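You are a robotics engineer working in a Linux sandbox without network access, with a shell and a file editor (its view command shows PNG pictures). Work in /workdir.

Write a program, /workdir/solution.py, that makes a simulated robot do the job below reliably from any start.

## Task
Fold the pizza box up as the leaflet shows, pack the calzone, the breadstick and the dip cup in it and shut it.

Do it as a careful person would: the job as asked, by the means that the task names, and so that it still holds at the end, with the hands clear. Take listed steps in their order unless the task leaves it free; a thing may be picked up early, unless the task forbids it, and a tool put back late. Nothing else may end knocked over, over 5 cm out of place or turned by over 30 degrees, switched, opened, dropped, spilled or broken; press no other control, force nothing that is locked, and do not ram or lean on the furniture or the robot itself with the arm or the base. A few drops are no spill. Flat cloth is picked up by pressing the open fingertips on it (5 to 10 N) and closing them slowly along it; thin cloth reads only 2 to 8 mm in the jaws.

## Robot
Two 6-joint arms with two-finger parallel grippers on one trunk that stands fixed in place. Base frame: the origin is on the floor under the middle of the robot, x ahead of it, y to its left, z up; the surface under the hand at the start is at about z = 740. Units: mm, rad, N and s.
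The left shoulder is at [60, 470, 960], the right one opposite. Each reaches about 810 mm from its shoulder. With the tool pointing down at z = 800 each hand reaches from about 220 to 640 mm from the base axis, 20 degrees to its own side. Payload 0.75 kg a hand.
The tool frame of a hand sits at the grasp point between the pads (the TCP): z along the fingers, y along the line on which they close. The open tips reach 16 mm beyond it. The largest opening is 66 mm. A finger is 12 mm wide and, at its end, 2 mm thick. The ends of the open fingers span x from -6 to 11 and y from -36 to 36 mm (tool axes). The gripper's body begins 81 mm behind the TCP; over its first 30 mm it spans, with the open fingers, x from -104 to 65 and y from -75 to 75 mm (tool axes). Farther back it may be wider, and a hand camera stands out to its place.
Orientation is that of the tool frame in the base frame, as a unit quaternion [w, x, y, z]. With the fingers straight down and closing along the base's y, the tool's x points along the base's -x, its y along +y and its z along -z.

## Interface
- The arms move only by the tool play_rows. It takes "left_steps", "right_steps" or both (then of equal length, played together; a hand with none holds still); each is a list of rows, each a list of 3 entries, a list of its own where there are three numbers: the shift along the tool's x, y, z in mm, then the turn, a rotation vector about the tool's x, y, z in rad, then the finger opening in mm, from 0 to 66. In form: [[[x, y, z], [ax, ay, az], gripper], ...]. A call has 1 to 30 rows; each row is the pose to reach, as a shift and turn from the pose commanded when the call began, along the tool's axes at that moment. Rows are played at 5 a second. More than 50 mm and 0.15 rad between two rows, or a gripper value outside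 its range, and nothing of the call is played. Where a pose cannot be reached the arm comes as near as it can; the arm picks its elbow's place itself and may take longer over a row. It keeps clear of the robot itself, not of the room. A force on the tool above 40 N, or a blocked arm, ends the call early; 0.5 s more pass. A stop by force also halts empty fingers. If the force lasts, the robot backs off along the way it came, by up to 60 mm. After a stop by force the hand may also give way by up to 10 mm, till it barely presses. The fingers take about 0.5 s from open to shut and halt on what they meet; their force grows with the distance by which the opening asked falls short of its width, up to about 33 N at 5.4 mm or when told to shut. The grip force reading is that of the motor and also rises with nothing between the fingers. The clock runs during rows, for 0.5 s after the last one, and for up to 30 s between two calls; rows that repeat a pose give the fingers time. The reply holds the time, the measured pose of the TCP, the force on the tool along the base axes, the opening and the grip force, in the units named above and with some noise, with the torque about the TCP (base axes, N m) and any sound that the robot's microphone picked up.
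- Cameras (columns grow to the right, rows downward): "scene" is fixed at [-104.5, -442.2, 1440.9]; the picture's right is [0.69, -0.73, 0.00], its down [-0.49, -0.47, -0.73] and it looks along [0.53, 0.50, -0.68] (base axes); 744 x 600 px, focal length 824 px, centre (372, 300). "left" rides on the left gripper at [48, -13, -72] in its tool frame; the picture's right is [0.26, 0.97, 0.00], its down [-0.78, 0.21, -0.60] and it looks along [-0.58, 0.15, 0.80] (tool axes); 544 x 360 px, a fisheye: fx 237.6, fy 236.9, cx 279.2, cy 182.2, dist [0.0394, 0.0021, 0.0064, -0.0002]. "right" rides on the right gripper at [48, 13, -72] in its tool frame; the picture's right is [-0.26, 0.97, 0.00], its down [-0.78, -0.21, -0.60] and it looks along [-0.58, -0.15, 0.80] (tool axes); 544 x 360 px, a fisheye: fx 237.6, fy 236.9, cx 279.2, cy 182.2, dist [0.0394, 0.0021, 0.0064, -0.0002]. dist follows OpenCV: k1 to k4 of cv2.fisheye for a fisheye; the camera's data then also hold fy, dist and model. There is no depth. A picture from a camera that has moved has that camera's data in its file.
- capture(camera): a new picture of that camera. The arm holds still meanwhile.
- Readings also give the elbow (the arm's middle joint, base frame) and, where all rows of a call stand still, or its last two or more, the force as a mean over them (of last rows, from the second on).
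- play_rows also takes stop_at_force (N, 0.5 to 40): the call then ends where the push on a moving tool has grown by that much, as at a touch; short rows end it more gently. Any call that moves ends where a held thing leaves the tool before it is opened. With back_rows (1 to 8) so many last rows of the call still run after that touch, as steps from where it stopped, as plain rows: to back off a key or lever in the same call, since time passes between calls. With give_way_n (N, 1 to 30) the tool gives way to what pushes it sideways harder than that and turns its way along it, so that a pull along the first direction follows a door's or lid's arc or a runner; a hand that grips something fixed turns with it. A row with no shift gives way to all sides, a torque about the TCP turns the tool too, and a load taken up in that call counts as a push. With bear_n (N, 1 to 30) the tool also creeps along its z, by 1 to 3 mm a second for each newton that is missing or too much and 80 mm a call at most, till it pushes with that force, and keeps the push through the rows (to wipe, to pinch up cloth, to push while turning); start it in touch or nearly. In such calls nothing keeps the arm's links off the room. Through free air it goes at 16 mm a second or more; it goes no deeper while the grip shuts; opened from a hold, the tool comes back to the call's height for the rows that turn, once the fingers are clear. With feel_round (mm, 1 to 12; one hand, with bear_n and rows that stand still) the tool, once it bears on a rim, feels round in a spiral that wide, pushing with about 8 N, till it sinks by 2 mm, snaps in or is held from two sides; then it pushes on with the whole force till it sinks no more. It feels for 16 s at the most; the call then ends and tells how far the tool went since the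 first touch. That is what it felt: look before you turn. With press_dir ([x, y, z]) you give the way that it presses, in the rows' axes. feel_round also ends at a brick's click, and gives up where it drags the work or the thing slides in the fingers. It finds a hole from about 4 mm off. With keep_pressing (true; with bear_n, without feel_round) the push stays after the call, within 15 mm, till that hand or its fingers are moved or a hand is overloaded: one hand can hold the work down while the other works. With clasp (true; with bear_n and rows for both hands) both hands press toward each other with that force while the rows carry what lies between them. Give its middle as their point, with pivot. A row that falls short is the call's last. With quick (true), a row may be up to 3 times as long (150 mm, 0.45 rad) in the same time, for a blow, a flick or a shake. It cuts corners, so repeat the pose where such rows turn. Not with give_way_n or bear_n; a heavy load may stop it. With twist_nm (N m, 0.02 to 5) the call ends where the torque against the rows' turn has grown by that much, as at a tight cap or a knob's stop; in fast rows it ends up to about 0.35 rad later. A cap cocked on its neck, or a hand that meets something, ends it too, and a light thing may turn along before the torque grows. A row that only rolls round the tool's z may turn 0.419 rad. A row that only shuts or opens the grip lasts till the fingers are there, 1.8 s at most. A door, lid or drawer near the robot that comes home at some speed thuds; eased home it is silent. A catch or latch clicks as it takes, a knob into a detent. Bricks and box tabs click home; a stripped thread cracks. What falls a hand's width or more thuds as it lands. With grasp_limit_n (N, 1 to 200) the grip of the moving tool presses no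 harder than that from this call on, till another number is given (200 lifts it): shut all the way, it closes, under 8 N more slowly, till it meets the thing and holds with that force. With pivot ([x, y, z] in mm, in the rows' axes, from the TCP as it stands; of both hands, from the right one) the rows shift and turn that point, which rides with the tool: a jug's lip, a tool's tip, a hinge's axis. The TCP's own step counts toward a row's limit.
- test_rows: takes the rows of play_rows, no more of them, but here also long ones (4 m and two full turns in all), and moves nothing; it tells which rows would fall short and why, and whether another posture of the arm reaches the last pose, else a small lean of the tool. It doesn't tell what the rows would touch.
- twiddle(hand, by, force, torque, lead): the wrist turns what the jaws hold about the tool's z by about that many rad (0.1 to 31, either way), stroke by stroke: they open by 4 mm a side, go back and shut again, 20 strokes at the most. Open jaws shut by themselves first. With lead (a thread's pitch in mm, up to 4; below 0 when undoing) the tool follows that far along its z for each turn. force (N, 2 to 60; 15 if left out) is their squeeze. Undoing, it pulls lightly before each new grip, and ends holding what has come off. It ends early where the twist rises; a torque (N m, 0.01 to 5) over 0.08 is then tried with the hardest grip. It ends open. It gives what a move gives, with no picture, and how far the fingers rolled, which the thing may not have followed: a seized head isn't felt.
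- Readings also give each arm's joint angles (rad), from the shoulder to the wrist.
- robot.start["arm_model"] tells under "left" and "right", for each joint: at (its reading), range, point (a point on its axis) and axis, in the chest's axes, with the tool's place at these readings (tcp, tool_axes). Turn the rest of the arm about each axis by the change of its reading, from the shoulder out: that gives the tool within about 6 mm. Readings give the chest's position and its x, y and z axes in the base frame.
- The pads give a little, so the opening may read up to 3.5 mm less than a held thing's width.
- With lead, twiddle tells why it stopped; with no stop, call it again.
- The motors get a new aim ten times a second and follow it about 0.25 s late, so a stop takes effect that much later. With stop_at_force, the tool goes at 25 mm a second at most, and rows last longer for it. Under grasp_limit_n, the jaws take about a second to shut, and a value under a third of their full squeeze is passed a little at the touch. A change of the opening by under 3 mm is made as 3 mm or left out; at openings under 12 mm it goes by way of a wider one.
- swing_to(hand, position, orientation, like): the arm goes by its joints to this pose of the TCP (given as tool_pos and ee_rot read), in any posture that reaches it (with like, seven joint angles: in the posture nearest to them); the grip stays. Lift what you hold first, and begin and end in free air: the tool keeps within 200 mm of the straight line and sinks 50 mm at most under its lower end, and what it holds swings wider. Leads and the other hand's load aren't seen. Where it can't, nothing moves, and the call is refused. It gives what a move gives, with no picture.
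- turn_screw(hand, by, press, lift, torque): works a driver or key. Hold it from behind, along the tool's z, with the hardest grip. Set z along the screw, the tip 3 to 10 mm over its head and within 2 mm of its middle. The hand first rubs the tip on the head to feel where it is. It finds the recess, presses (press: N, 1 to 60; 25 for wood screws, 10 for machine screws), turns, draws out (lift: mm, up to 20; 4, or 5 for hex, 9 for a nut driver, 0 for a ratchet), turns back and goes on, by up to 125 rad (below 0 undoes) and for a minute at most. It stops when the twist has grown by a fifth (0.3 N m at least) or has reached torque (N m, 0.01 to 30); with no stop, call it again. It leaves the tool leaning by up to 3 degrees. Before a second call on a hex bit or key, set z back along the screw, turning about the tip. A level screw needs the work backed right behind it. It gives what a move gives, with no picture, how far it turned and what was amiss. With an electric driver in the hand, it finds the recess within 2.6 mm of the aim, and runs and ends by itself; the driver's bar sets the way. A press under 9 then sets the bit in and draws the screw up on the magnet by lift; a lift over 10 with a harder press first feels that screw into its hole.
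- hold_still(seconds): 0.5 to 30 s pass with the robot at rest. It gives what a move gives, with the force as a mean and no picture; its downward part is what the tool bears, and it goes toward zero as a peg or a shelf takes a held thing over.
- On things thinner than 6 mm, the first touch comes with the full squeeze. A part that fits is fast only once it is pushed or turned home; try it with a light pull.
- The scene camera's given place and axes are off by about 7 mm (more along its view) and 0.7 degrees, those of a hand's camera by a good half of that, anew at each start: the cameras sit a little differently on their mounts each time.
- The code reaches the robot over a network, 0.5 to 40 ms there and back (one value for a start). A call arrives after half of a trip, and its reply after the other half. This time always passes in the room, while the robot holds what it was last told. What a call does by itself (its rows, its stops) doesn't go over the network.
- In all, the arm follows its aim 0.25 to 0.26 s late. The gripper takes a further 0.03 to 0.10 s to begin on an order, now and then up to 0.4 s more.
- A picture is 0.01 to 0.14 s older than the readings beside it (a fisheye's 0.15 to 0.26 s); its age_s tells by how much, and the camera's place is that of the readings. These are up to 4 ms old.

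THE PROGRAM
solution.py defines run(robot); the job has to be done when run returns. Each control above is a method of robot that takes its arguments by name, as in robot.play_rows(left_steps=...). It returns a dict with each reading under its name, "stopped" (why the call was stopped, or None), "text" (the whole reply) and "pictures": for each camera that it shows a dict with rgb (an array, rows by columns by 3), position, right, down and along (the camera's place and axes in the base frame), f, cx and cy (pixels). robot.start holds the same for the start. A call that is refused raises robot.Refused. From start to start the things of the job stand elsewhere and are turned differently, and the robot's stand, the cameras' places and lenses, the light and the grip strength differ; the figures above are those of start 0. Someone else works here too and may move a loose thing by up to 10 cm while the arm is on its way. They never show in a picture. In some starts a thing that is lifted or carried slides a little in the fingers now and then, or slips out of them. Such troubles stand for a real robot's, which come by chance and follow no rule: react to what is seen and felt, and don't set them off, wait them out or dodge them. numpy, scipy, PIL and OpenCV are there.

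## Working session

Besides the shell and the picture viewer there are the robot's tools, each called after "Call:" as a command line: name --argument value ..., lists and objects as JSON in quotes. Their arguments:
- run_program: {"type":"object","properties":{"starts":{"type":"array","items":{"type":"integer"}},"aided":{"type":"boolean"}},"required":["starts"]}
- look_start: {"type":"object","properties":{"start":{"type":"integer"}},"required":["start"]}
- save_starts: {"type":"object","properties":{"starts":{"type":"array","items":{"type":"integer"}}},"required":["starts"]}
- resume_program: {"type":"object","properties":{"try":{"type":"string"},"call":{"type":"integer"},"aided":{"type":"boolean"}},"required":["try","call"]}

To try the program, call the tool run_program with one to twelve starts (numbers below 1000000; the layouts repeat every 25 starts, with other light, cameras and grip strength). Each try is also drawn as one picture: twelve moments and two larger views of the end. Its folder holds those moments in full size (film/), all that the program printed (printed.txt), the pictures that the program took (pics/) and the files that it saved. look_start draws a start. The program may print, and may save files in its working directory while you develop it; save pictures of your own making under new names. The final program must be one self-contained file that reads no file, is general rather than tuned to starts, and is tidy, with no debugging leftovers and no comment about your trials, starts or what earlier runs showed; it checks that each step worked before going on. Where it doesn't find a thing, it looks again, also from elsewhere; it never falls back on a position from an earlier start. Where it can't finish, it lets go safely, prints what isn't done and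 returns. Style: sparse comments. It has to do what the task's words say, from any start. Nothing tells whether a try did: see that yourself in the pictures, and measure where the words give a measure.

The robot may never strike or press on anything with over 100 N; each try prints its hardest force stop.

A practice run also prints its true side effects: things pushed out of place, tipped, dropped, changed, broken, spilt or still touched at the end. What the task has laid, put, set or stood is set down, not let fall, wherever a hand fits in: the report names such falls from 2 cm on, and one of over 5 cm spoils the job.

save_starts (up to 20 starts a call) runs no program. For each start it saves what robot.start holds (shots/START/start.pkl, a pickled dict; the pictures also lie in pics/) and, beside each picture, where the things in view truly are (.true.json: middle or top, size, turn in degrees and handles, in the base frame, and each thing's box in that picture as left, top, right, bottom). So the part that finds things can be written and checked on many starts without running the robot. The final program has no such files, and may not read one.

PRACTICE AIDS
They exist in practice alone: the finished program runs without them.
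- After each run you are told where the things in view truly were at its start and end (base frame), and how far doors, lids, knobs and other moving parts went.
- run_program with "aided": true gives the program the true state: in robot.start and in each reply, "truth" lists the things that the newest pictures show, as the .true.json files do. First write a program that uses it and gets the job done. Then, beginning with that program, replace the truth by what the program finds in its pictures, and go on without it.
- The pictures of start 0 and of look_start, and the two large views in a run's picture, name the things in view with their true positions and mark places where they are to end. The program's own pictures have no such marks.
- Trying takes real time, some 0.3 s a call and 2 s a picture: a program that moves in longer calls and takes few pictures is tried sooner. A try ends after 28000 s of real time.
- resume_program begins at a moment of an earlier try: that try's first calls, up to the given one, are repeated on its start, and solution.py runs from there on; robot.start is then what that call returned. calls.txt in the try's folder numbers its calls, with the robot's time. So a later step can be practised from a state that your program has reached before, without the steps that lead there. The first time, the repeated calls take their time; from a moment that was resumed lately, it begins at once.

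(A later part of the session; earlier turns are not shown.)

```bash
cd /workdir && wc -l src/*.py && cat mk.sh && cat lg.sh
```

```text
   308 src/arm.py
    88 src/box.py
   145 src/box2.py
    47 src/dev.py
   160 src/dev2.py
    20 src/e1.py
    16 src/e10.py
     8 src/e11.py
    13 src/e12.py
    22 src/e13.py
     7 src/e14.py
    16 src/e15.py
    33 src/e16.py
     7 src/e17.py
    13 src/e18.py
    26 src/e19.py
    37 src/e2.py
     9 src/e20.py
    19 src/e21.py
     5 src/e22.py
     4 src/e23.py
     6 src/e24.py
     5 src/e25.py
    14 src/e26.py
     9 src/e27.py
     9 src/e28.py
     8 src/e29.py
    25 src/e3.py
     8 src/e30.py
    11 src/e31.py
     8 src/e32.py
     5 src/e33.py
    19 src/e4.py
    24 src/e5.py
    27 src/e6.py
    51 src/e7.py
    19 src/e8.py
     5 src/e9.py
   183 src/eyes.py
   195 src/f1.py
   192 src/job.py
   117 src/kin.py
   115 src/kin2.py
    76 src/motion0.py
   139 src/motion1.py
   187 src/motion2.py
   579 src/ops.py
   485 src/ops_old.py
   140 src/view.py
  3664 total
#!/bin/bash
# ./mk.sh [LAST=n] [run call step]  -> dev build, optionally resuming
cd /workdir; for f in kin2 box2 arm view eyes ops job dev2; do cat src/$f.py; echo; echo; done > solution.py
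if [[ $1 == LAST=* ]]; then echo $1 >> solution.py; shift; fi
if [ -n "$1" ]; then python3 - "$@" >> solution.py <<'P'
import sys,pickle,zlib,base64
run,call,step=sys.argv[1],int(sys.argv[2]),int(sys.argv[3])
f=open(f'/workdir/runs/{run}/states.pkl','rb')
while True:
    s=pickle.load(f)
    if s['calls']==call: break
print('RESUME=',repr((base64.b64encode(zlib.compress(pickle.dumps(s))).decode(),step)))
P
fi
python3 -m py_compile solution.py
#!/bin/bash
# ./lg.sh [run] : compact log
cd /workdir; d=${1:-$(ls -d runs/* | tail -1 | xargs basename)}; cut -c1-${W:-170} runs/$d/log.txt | grep -vE "^[0-9]+ cal " | sed -E 's/([a-z_]+):[0-9]+/\1/'
```

```bash
cd /workdir && cat src/kin2.py src/box2.py src/arm.py
```

```text
from collections import namedtuple

import numpy as np
import cv2
from scipy.optimize import least_squares
from scipy.spatial.distance import cdist
from scipy.spatial.transform import Rotation

X, Y, Z = np.eye(3)
rad, deg = np.radians, np.degrees


def unit(v):
    v = np.asarray(v, float)
    return v / np.linalg.norm(v)


def turn(vector):
    return cv2.Rodrigues(np.asarray(vector, float))[0]


def turn_of(R):
    return Rotation.from_matrix(R).as_rotvec()


def cross(a, b):
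    return np.array([a[1] * b[2] - a[2] * b[1], a[2] * b[0] - a[0] * b[2], a[0] * b[1] - a[1] * b[0]])


def pose(p=(0, 0, 0), R=None):
    T = np.eye(4)
    T[:3, 3] = p
    if R is not None:
        T[:3, :3] = R
    return T


def inv(T):
    return pose(-T[:3, :3].T @ T[:3, 3], T[:3, :3].T)


def apply(T, points):
    return np.asarray(points, float) @ T[:3, :3].T + T[:3, 3]


def about(point, axis, angle):
    R = turn(np.asarray(axis, float) * angle)
    return pose(np.asarray(point, float) - R @ point, R)


def axes(z, y):
    z = unit(z)
    y = unit(y - z * np.dot(y, z))
    return np.column_stack([cross(y, z), y, z])


def blend(A, B, s):
    R = A[:3, :3] @ turn(s * turn_of(A[:3, :3].T @ B[:3, :3]))
    return pose(A[:3, 3] + s * (B[:3, 3] - A[:3, 3]), R)


def gap(A, B):
    return np.linalg.norm(A[:3, 3] - B[:3, 3]), np.linalg.norm(turn_of(A[:3, :3].T @ B[:3, :3]))


class Chain:
    """Kinematics of one arm, from the robot's arm model."""

    def __init__(self, model, chest):
        used = [i for i, a in enumerate(model["axis"]) if np.linalg.norm(a) > 0.5]
        self.used = used
        self.limits = np.array(model["range"])[used]
        point = np.array(model["point"])[used] + chest
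        axis = np.array(model["axis"])[used]
        self.shoulder = point[1]
        self.upper = np.linalg.norm(point[2] - point[1])
        self.fore = np.linalg.norm(point[4] - point[2])
        self.hand = np.linalg.norm(np.array(model["tcp"]) + chest - point[4])
        self.bend = np.arccos((point[2] - point[1])[2] / self.upper) - model["at"][1]
        self.sign = np.sign(axis[0][2])

    def links(self, q):
        """Elbow, wrist, tool pose and the joints' axes."""
        R0 = turn(Z * self.sign * q[0])
        elbow = self.shoulder + R0 @ turn(Y * (q[1] + self.bend)) @ Z * self.upper
        R2 = R0 @ turn(Y * (q[1] + q[2]))
        wrist = elbow + R2[:, 2] * self.fore
        R3 = R2 @ turn(Z * self.sign * q[3])
        R = R3 @ turn(Y * q[4]) @ turn(Z * self.sign * q[5])
        axis = [Z * self.sign, R0[:, 1], R0[:, 1], R2[:, 2] * self.sign, R3[:, 1], R[:, 2] * self.sign]
        return elbow, wrist, pose(wrist + R[:, 2] * self.hand, R), np.array(axis)

    def tool(self, q):
        return self.links(q)[2]

    def jacobian(self, q):
        elbow, wrist, T, axis = self.links(q)
        point = np.array([self.shoulder, self.shoulder, elbow, wrist, wrist, wrist])
        return np.vstack([np.cross(axis, T[:3, 3] - point).T, axis.T])

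    def solve(self, T):
        """The elbow-up joint angles that reach T, or None."""
        d = T[:3, 3] - T[:3, 2] * self.hand - self.shoulder
        reach = np.linalg.norm(d)
        if not 150 < reach < self.upper + self.fore - 1:
            return None
        heading = np.arctan2(d[1], d[0])
        lean = np.arccos(d[2] / reach)
        a = np.arccos((self.upper ** 2 + reach ** 2 - self.fore ** 2) / (2 * self.upper * reach))
        b = np.arccos((self.fore ** 2 + reach ** 2 - self.upper ** 2) / (2 * self.fore * reach))
        W = (turn(Z * heading) @ turn(Y * (lean + b))).T @ T[:3, :3]
        return np.array([self.sign * heading, lean - a - self.bend, a + b + self.bend,
                         self.sign * np.arctan2(W[1, 2], W[0, 2]),
                         np.arccos(np.clip(W[2, 2], -1, 1)),
                         self.sign * np.arctan2(W[2, 1], -W[2, 0])])
TABLE = 740.0
CARD = 3.0


def mirrored(half):
    return half + [(-x, y) for x, y in half[::-1]]


def blank():
    """Each panel's parent, outward direction, crease distance and outline on the flat blank."""
    panels = {
        "base": (None, (0, 0), 0, mirrored([(86.5, -91.5), (86.5, 91.5)])),
        "front": ("base", (0, -1), 91.5, mirrored([(86.5, -142.6), (86.5, -91.5)])),
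        "top": ("front", (0, -1), 142.6, mirrored([(83.8, -149.4), (83.8, -142.6)])),
        "inner": ("top", (0, -1), 149.4, mirrored([(80.8, -198.7), (83.8, -149.4)])),
        "back": ("base", (0, 1), 91.5, mirrored([(86.5, 91.5), (86.5, 142.8)])),
        "lid": ("back", (0, 1), 142.8, mirrored([(82, 142.8), (82, 316.2)])),
        "flap": ("lid", (0, 1), 316.2, mirrored([(77.4, 316.2), (65.5, 358.4)])),
    }
    for s, n in ((-1, "near "), (1, "far ")):
        for name, parent, out, crease, outline in (
            ("side", "base", (s, 0), 86.5, [(86.5, -88.2), (137.6, -88.2), (137.6, 88.2), (86.5, 88.2)]),
            ("front ear", n + "side", (0, -1), 88.2,
             [(88.5, -148), (125.7, -148), (135.7, -128.2), (135.7, -88.2), (88.5, -88.2)]),
            ("back ear", n + "side", (0, 1), 88.2,
             [(88.5, 88.2), (135.7, 88.2), (135.7, 126.8), (125.7, 146.6), (88.5, 146.6)]),
            ("wing", "lid", (s, 0), 82,
             [(82, 147), (94.6, 152.6), (105.9, 163.4), (115.7, 178.2), (125.1, 196.6), (125.1, 292.3), (82, 309.4)]),
        ):
            panels[n + name] = (parent, out, crease, [(s * x, y) for x, y in outline[::s]])
    return {name: Panel(*p) for name, p in panels.items()}


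class Panel:
    def __init__(self, parent, out, crease, outline):
        self.parent = parent
        self.out = np.array([*out, 0.0])
        self.along = np.cross(self.out, Z)
        self.hinge = self.out * crease + Z * CARD / 2
        self.outline = np.array(outline, float)
        self.span = (self.outline @ self.out[:2]).max() - crease
        self.length = np.ptp(self.outline @ self.along[:2])
        edge = np.roll(self.outline, -1, 0) - self.outline
        self.normals = edge[:, ::-1] * [1, -1] / np.linalg.norm(edge, axis=1)[:, None]
        self.reach = np.sum(self.normals * self.outline, 1)
        rim = [np.linspace(a, a + e, int(np.linalg.norm(e) / 9) + 1, endpoint=False) for a, e in zip(self.outline, edge)]
        grid = np.mgrid[-140:140:20, -200:360:20].reshape(2, -1).T
        self.rim = np.insert(np.vstack(rim), 2, CARD / 2, 1)
        self.cloud = np.insert(np.vstack([*rim, grid[self.covers(grid, -5)]]), 2, CARD / 2, 1)

    def point(self, across, radius, height=0.0):
        """A point of the flat blank: along the crease (as x or y), out from it and above the underside."""
        return np.abs(self.along) * across + self.hinge + self.out * radius + Z * (height - CARD / 2)

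    def covers(self, points, margin=0.0):
        return np.all(points[..., :2] @ self.normals.T - self.reach < margin, -1)


PANELS = blank()
CREASES = list(PANELS)[1:]
RIM = np.vstack([panel.rim for panel in PANELS.values()])
RIM_STEP = np.vstack([np.roll(panel.rim, -1, 0) - panel.rim for panel in PANELS.values()])
RIM_PANEL = np.concatenate([[i] * len(panel.rim) for i, panel in enumerate(PANELS.values())])


class Box:
    def __init__(self, place, angles=None):
        self.place = place
        self.angles = {name: 0.0 for name in PANELS} | (angles or {})
        self.frames, self.cloud = {}, None

    def bent(self, angles):
        return Box(self.place, self.angles | angles)

    def varied(self, x):
        """Shifted (mm) and turned (degrees) in its own axes, and with each crease bent further."""
        angles = {name: max(self.angles[name] + a, -80 if name.endswith("ear") else -5) for name, a in zip(CREASES, x[6:])}
        return Box(self.place @ pose(x[:3], turn(rad(x[3:6]))), angles)

    def on_table(self):
        return Box(pose([*self.place[:2, 3], TABLE], turn(Z * rad(self.yaw))), self.angles)

    @property
    def yaw(self):
        return deg(np.arctan2(self.place[1, 0], self.place[0, 0]))

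    def rim_frames(self):
        return np.array([self.frame(name) for name in PANELS])[RIM_PANEL]

    def frame(self, name):
        """From the flat blank to the room, for one panel."""
        panel = PANELS[name]
        if panel.parent is None:
            return self.place
        if name not in self.frames:
            self.frames[name] = self.frame(panel.parent) @ about(panel.hinge, panel.along, rad(self.angles[name]))
        return self.frames[name]

    def raised(self):
        """Points on the panels that stand off the table, and the panel of each."""
        if self.cloud is None:
            points = np.vstack([apply(self.frame(name), panel.cloud) for name, panel in PANELS.items()])
            names = np.concatenate([[name] * len(panel.cloud) for name, panel in PANELS.items()])
            high = points[:, 2] > TABLE + 8
            self.cloud = points[high], names[high]
        return self.cloud


def finger_points(width):
    """Points on the edges of both fingers, in the tool frame."""
    s = np.arange(0, 60, 1.5)
    return np.vstack([np.column_stack([x, side * (width / 2 + y), 16 - s])
                      for x in (-3.5 - 0.28 * s, 8.5 + 0.17 * s) for y in (0.1 * s, 2 + 0.38 * s) for side in (-1, 1)])


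def against(box, name, across, radius, R, width=0, torque=0.0, drop=0.0):
    """The step in which the fingers touch a panel's outer face, with their tips near the given spot."""
    panel, F = PANELS[name], box.frame(name)
    back = -F[:3, 2]
    if back[2] < 0:
        back = unit(back * [1, 1, 0])
    spot = apply(F, panel.point(across, radius))
    spot[2] = max(spot[2] - drop, TABLE + 5)
    T = pose(spot - R @ tip_corner(R, F[:3, 2], width), R)
    points = finger_points(width)
    flat, way = apply(inv(F) @ T, points), F[:3, :3].T @ back
    shift = flat[:, 2] / -way[2]
    flat += shift[:, None] * way
    shift -= 1000 * ~panel.covers(flat, 0.5)
    weight = np.exp((shift - shift.max()) / 0.5)
    weight /= weight.sum()
    T[:3, 3] += back * (shift.max() if shift.max() > -500 else 0)
    lever = max((weight @ flat - panel.hinge) @ panel.out, 20)
    push = F[:3, 2] * [1, 1, np.interp(F[2, 2], [-0.75, -0.3, 0, 0.1], [2.4, 1, 1, 0.55])]
    return Step(T, width, push / (push @ F[:3, 2]) * torque / lever, weight @ points, box)


def beside(step, name, margin):
    """The step drawn back from a panel's outer face, so far that the fingers can rise past it."""
    F = step.box.frame(name)
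    back = unit(-F[:3, 2] * [1, 1, 0])
    panel, fingers = apply(F, PANELS[name].cloud), apply(step.T, finger_points(step.width))
    near = (cdist(panel @ cross(back, Z)[:, None], fingers @ cross(back, Z)[:, None]) < 12) & (panel[:, 2:] > fingers[:, 2] - 4)
    overlap = (panel @ back)[:, None] - fingers @ back
    return step.moved(back * (overlap[near].max(initial=0) + margin))
STIFFNESS = np.array([75, 300, 310, 58, 115, 12]) * 1000
TIP = np.array([2.5, 0, 16])
PLATFORM = (175, 833)
BODY = np.array([(0, -52, -97, 27), (0, 52, -97, 27), (0, -18, -103, 32), (0, 18, -103, 32), (-79, 0, -105, 29),
                 (-45, 0, -115, 26), (48, 0, -82, 22), (0, 0, -135, 38), (0, 0, -168, 36), (0, 0, -200, 38)], float)
NOTHING = np.zeros((1, 3)), np.zeros(1)
KNUCKLES = np.array([14, 26, 40, 56, 74])


class Stuck(Exception):
    """The work cannot go on from here."""


class Again(Stuck):
    """This attempt went wrong; look, and make another."""


class Step:
    """A tool pose with its opening, the force to exert at a point of the tool, and the box's shape by then."""

    def __init__(self, T, width, push=(0, 0, 0), point=TIP, box=None):
        self.T, self.width, self.box = T, width, box
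        self.push, self.point = np.array(push, float), np.array(point, float)

    def toward(self, other, s):
        point = self.point + s * (other.point - self.point)
        T = blend(self.T @ pose(self.point), other.T @ pose(other.point), s) @ pose(-point)
        return Step(T, self.width + s * (other.width - self.width), self.push + s * (other.push - self.push), point)

    def moved(self, shift=(0, 0, 0), width=None, push=(0, 0, 0)):
        return Step(pose(shift) @ self.T, self.width if width is None else width, push, self.point, self.box)


def finger(p, R, width, side=0, push=(0, 0, 0), order=None):
    """The step that puts one fingertip (or the middle between them) at p."""
    point = TIP + Y * side * width / 2
    return Step(pose(p - R @ point, R), width if order is None else order, push, point)


def tip_corner(R, direction, width):
    """The point of the fingertips that is foremost in a direction."""
    return TIP + np.clip(8 * direction @ R, -1, 1) * [6, width / 2 + 2, 0]


def corner(p, R, width, push=(0, 0, 0)):
    """The step that puts the lowest corner of the fingertips at p."""
    point = tip_corner(R, -Z, width)
    return Step(pose(p - R @ point, R), width, push, point)


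def leaning(heading, tilt, roll=0):
    """Tool axes with the wrist leaning toward a heading; the jaws are level at roll 0 and 180."""
    d = np.array([np.cos(rad(heading)), np.sin(rad(heading)), 0])
    return axes(-Z * np.cos(rad(tilt)) - d * np.sin(rad(tilt)), cross(d, Z)) @ turn(Z * rad(roll))


class Arm:
    def __init__(self, start, name):
        self.name = name
        self.chain = Chain(start["arm_model"][name], np.array(start["chest position"]))
        self.offset, self.mount = np.zeros(6), np.zeros(6)
        self.low = np.maximum(self.chain.limits[:, 0], [-9, -9, 0.3, -9, 0.2, -9])
        self.high = np.minimum(self.chain.limits[:, 1], [9, 9, 2.6, 9, 2.1, 9])
        self.read(start)
        self.eye = apply(inv(self.raw), start["pictures"][name]["position"])
        self.sync()

    def read(self, reply):
        w, x, y, z = reply[self.name + "_ee_rot"]
        self.joints = list(reply[self.name + "_joint angles"])
        self.q = np.array(self.joints)[self.chain.used]
        self.raw = pose(reply[self.name + "_tool_pos"], Rotation.from_quat([x, y, z, w]).as_matrix())
        self.force = np.array(reply[self.name + "_wrist_force"])
        self.width = reply[self.name + "_width"]
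        self.squeeze = reply[self.name + "_gripper_force"]

    @property
    def at(self):
        return self.chain.tool(self.q + self.offset) @ inv(self.chain.tool(self.q)) @ self.raw

    def correct(self, offset, mount):
        self.aim, self.strain = self.aim + offset - self.offset, self.strain + offset - self.offset
        self.offset, self.mount = offset, mount
        self.step = Step(self.chain.tool(self.aim), self.step.width)

    def sync(self):
        self.step = Step(self.at, self.width)
        self.aim = self.strain = self.q + self.offset
        self.side = np.zeros(6)
        self.command, self.anchored = self.raw, False

    def room(self, q):
        """How far the joints are from their limits."""
        return min((q - self.offset - self.low).min(), (self.high - q + self.offset).min())

    def balls(self, q, width):
        """Spheres that cover the fingers, the hand and the arm."""
        elbow, wrist, T, _ = self.chain.links(q)
        s = np.r_[KNUCKLES, KNUCKLES]
        side = np.repeat([-1, 1], len(KNUCKLES))
        fingers = np.column_stack([2.5 - 0.055 * s, side * (width / 2 + 0.2 * s), 16 - s, 4.5 + 0.19 * s])
        hand = np.vstack([fingers, BODY])
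        links = [a + (b - a) * k for a, b in ((wrist, elbow), (elbow, self.chain.shoulder)) for k in np.arange(1, 7) / 6]
        return np.vstack([apply(T, hand[:, :3]), links]), np.r_[hand[:, 3], np.full(len(links), 42)]

    def lead(self, step):
        """The pose to command so that the soft arm ends in the step, with its force."""
        q = self.chain.solve(step.T)
        if q is None or np.abs(q - self.aim).max() > 0.9:
            raise Stuck(f"the {self.name} arm cannot reach {step.T[:3, 3].round()}")
        elbow, wrist, T, axis = self.chain.links(q)
        pivot = np.array([self.chain.shoulder] * 2 + [elbow] + [wrist] * 3)
        bend = np.cross(apply(T, step.point) - pivot, step.push)
        bend = np.sum(axis * bend, 1) / STIFFNESS
        load = np.sum(axis * np.cross(wrist + 90 * T[:3, 2] - pivot, -Z), 1) / 1000
        strain = q + 0.05 * bend
        self.side = np.clip(self.side + (strain - self.strain) / 0.001, -1, 1)
        self.aim, self.step, self.strain = q, step, strain
        sag = load * [0, 0.041, 0.027, 0.11, 0.04, 0]
        rub = np.array([0.0016, 0.004 + 0.021 * abs(load[1]), 0.007, 0.0036, 0.0037, 0.0035])
        rub *= np.where(self.side * bend < 0, np.maximum(0, 1 - np.abs(bend) / rub), 1)
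        return self.chain.tool(q - self.offset - sag + bend + rub * self.side)

    def line(self, goals, pace=25, angle=0.1):
        a, steps = self.step, []
        for b in goals:
            d, t = gap(a.T, b.T)
            n = int(max(d / pace, t / angle, np.linalg.norm(b.push - a.push) / 6)) + 1
            steps += [a.toward(b, (i + 1) / n) for i in range(n)]
            a = b
        return steps


class Rig:
    """Moves both arms, clear of each other and of the room."""

    def __init__(self, robot):
        self.robot = robot
        self.left, self.right = Arm(robot.start, "left"), Arm(robot.start, "right")
        self.box = None
        self.behind = 560
        self.loose = np.empty((0, 4))
        self.clicks = 0

    def other(self, arm):
        return self.right if arm is self.left else self.left

    def take(self, reply):
        self.left.read(reply)
        self.right.read(reply)
        self.clicks += str(reply.get("heard", "")).count("click")

    def anchor(self, arm):
        """Make the commanded pose known again; rows are counted from it."""
        command = arm.lead(arm.step)
        x, y, z, w = Rotation.from_matrix(command[:3, :3]).as_quat()
        try:
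            reply = self.robot.swing_to(hand=arm.name, position=command[:3, 3].tolist(), orientation=[w, x, y, z], like=arm.joints)
        except self.robot.Refused:
            return
        self.take(reply)
        if reply["stopped"]:
            arm.sync()
        else:
            arm.command, arm.anchored = command, True

    def recover(self, moved):
        """A stop lets both arms go slack: anchor them, and bring an arm that stood still back to its work."""
        kept = {arm: arm.step for arm in (self.left, self.right) if arm not in moved}
        for arm in (self.left, self.right):
            arm.sync()
        for arm in (self.left, self.right):
            self.anchor(arm)
        for arm, step in kept.items():
            if np.any(step.push):
                self.play({arm: arm.line([step.moved(), step], 5)}, again=False)

    def play(self, plans, again=True, **options):
        """Play steps on one or both arms; False if that was cut short."""
        rows, last = [], {arm: arm.command for arm in plans}
        for j in range(max(map(len, plans.values()))):
            steps = {arm: plan[min(j, len(plan) - 1)] for arm, plan in plans.items()}
            poses = {arm: arm.lead(step) for arm, step in steps.items()}
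            n = int(max(np.max(np.array(gap(last[arm], poses[arm])) / (48, 0.145)) for arm in plans)) + 1
            rows += [{arm: (blend(last[arm], poses[arm], (i + 1) / n), steps[arm].width) for arm in plans} for i in range(n)]
            last = poses
        for i in range(0, len(rows), 30):
            part, call = rows[i:i + 30], {}
            for arm in plans:
                moves = [(inv(arm.command) @ row[arm][0], row[arm][1]) for row in part]
                call[arm.name + "_steps"] = [[D[:3, 3].tolist(), turn_of(D[:3, :3]).tolist(), float(np.clip(width, 0, 66))]
                                             for D, width in moves]
                arm.command = part[-1][arm][0]
            reply = self.robot.play_rows(**call, **options)
            self.take(reply)
            if reply["stopped"] or any("out of reach" in key for key in reply):
                self.recover(plans if again else (self.left, self.right))
                return False
        return True

    def do(self, plans, **options):
        if not self.play(plans, **options):
            raise Again("a move was cut short")

    def go(self, arm, *goals, pace=25, angle=0.1, **options):
        self.do({arm: arm.line(goals, pace, angle)}, **options)

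    def grip(self, arm, width, rows=2, **options):
        self.do({arm: [arm.step.moved(width=width, push=arm.step.push)] * rows}, **options)

    @staticmethod
    def apart(a, b):
        return (cdist(a[0], b[0]) - a[1][:, None] - b[1]).min() - 10

    def clearance(self, arm, q, width, box=None, touch=(), beside=None):
        """The least room to spare around the arm, in mm; the fingers may touch the named panels."""
        centre, radius = arm.balls(q, width)
        n = 2 * len(KNUCKLES)
        x, z = centre[:, 0], centre[:, 2]
        out = np.column_stack([x - PLATFORM[0], z - PLATFORM[1]])
        platform = np.linalg.norm(np.maximum(out, 0), axis=1) + np.minimum(out.max(1), 0)
        leaflet = (self.behind + 0.75 * (z - TABLE) - x) * 0.8
        leaflet += np.maximum(0, -80 - centre[:, 1]) * 3
        room = [(platform - radius).min() - 4, (leaflet - radius).min(), (z - radius)[n:].min() - TABLE - 8]
        room.append((np.linalg.norm(centre - arm.chain.shoulder, axis=1) - radius)[:n + len(BODY)].min() - 130)
        if beside is None:
            beside = self.other(arm).balls(self.other(arm).aim, self.other(arm).step.width)
        room.append(self.apart((centre, radius), beside))
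        if len(self.loose):
            room.append((cdist(centre, self.loose[:, :3]) - radius[:, None] - self.loose[:, 3]).min() - 4)
        box = box or self.box
        if box is not None and len(box.raised()[0]):
            points, names = box.raised()
            apart = cdist(centre[:n + len(BODY)], points) - radius[:n + len(BODY), None]
            apart[n:] -= 5
            apart[:n, np.isin(names, touch)] = np.inf
            room.append(apart.min())
        return min(room)

    def merit(self, arm, steps, touch=(), beside=None):
        """How comfortably the arm can go through the steps; below zero it cannot."""
        merit, last = 1.0, None
        for step in steps:
            q = arm.chain.solve(step.T)
            if q is None or last is not None and np.abs(q - last).max() > 2:
                return -9
            merit, last = min(merit, (arm.room(q) - 0.03) / 0.15), q
            if merit < 0:
                return merit - 1
        for step in steps:
            merit = min(merit, self.clearance(arm, arm.chain.solve(step.T), step.width, step.box, touch, beside) / 15)
            if merit < -1:
                break
        return merit

    def choose(self, arm, ways, steps_of, touch=(), beside=None):
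        """Of (cost, way) pairs, the way with the best merit for its cost; None if none is possible."""
        best, found = -np.inf, None
        for cost, way in sorted(ways, key=lambda pair: pair[0]):
            if 1 - cost <= best:
                break
            merit = self.merit(arm, steps_of(way), touch, beside)
            if merit >= 0 and merit - cost > best:
                best, found = merit - cost, way
        return found

    def route(self, arm, goal, width):
        """Joint postures that lead to the goal through free air."""
        def between(a, b, fine=1.0):
            n = int(np.abs((b - a) / [0.045, 0.045, 0.045, 0.09, 0.09, 0.11]).max() * fine) + 1
            return [a + (b - a) * (i + 1) / n for i in range(n)]

        def free(a, b):
            return all(self.clearance(arm, q, width) >= least and arm.chain.tool(q)[2, 3] > floor for q in between(a, b, 0.8))

        start = arm.aim
        least = min(10, self.clearance(arm, start, width) - 2, self.clearance(arm, goal, width) - 2)
        floor = min(TABLE + 70, arm.chain.tool(start)[2, 3] - 4, arm.chain.tool(goal)[2, 3] - 4)
        if free(start, goal):
            return between(start, goal)
        random = np.random.default_rng(0)
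        for spread in np.linspace(0.1, 1, 150):
            lift = spread * random.normal([-0.3, -0.5, 0.1, 0, 0, 0], [0.3, 0.25, 0.25, 0.3, 0.3, 0.3])
            share = random.uniform(0, 0.5)
            a, b = (np.clip(start + (goal - start) * s + lift, arm.low + 0.15, arm.high - 0.15) for s in (share, 1 - share))
            if free(start, a) and free(b, goal) and free(a, b):
                return between(start, a) + between(a, b) + between(b, goal)
        raise Stuck(f"the {self.name} arm finds no free way")

    def park(self, arm):
        self.travel(arm, Step(pose([330, 440 * np.sign(arm.chain.shoulder[1]), 960], axes(-Z, Y)), 40))

    def travel(self, arm, goal):
        q = arm.chain.solve(goal.T)
        if q is None:
            raise Stuck(f"the {arm.name} arm cannot reach {goal.T[:3, 3].round()}")
        other = self.other(arm)
        if self.apart(arm.balls(q, goal.width), other.balls(other.aim, other.step.width)) < 0 and not np.any(other.step.push):
            self.park(other)
        for _ in range(3):
            if not arm.anchored:
                self.anchor(arm)
            path = self.route(arm, q, max(goal.width, arm.step.width))
            steps = [Step(arm.chain.tool(p), goal.width) for p in [arm.aim, *path, q]]
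            if self.play({arm: steps}) and arm.anchored:
                arm.step = goal
                return
        raise Stuck(f"the {arm.name} arm is held up on its way")
```

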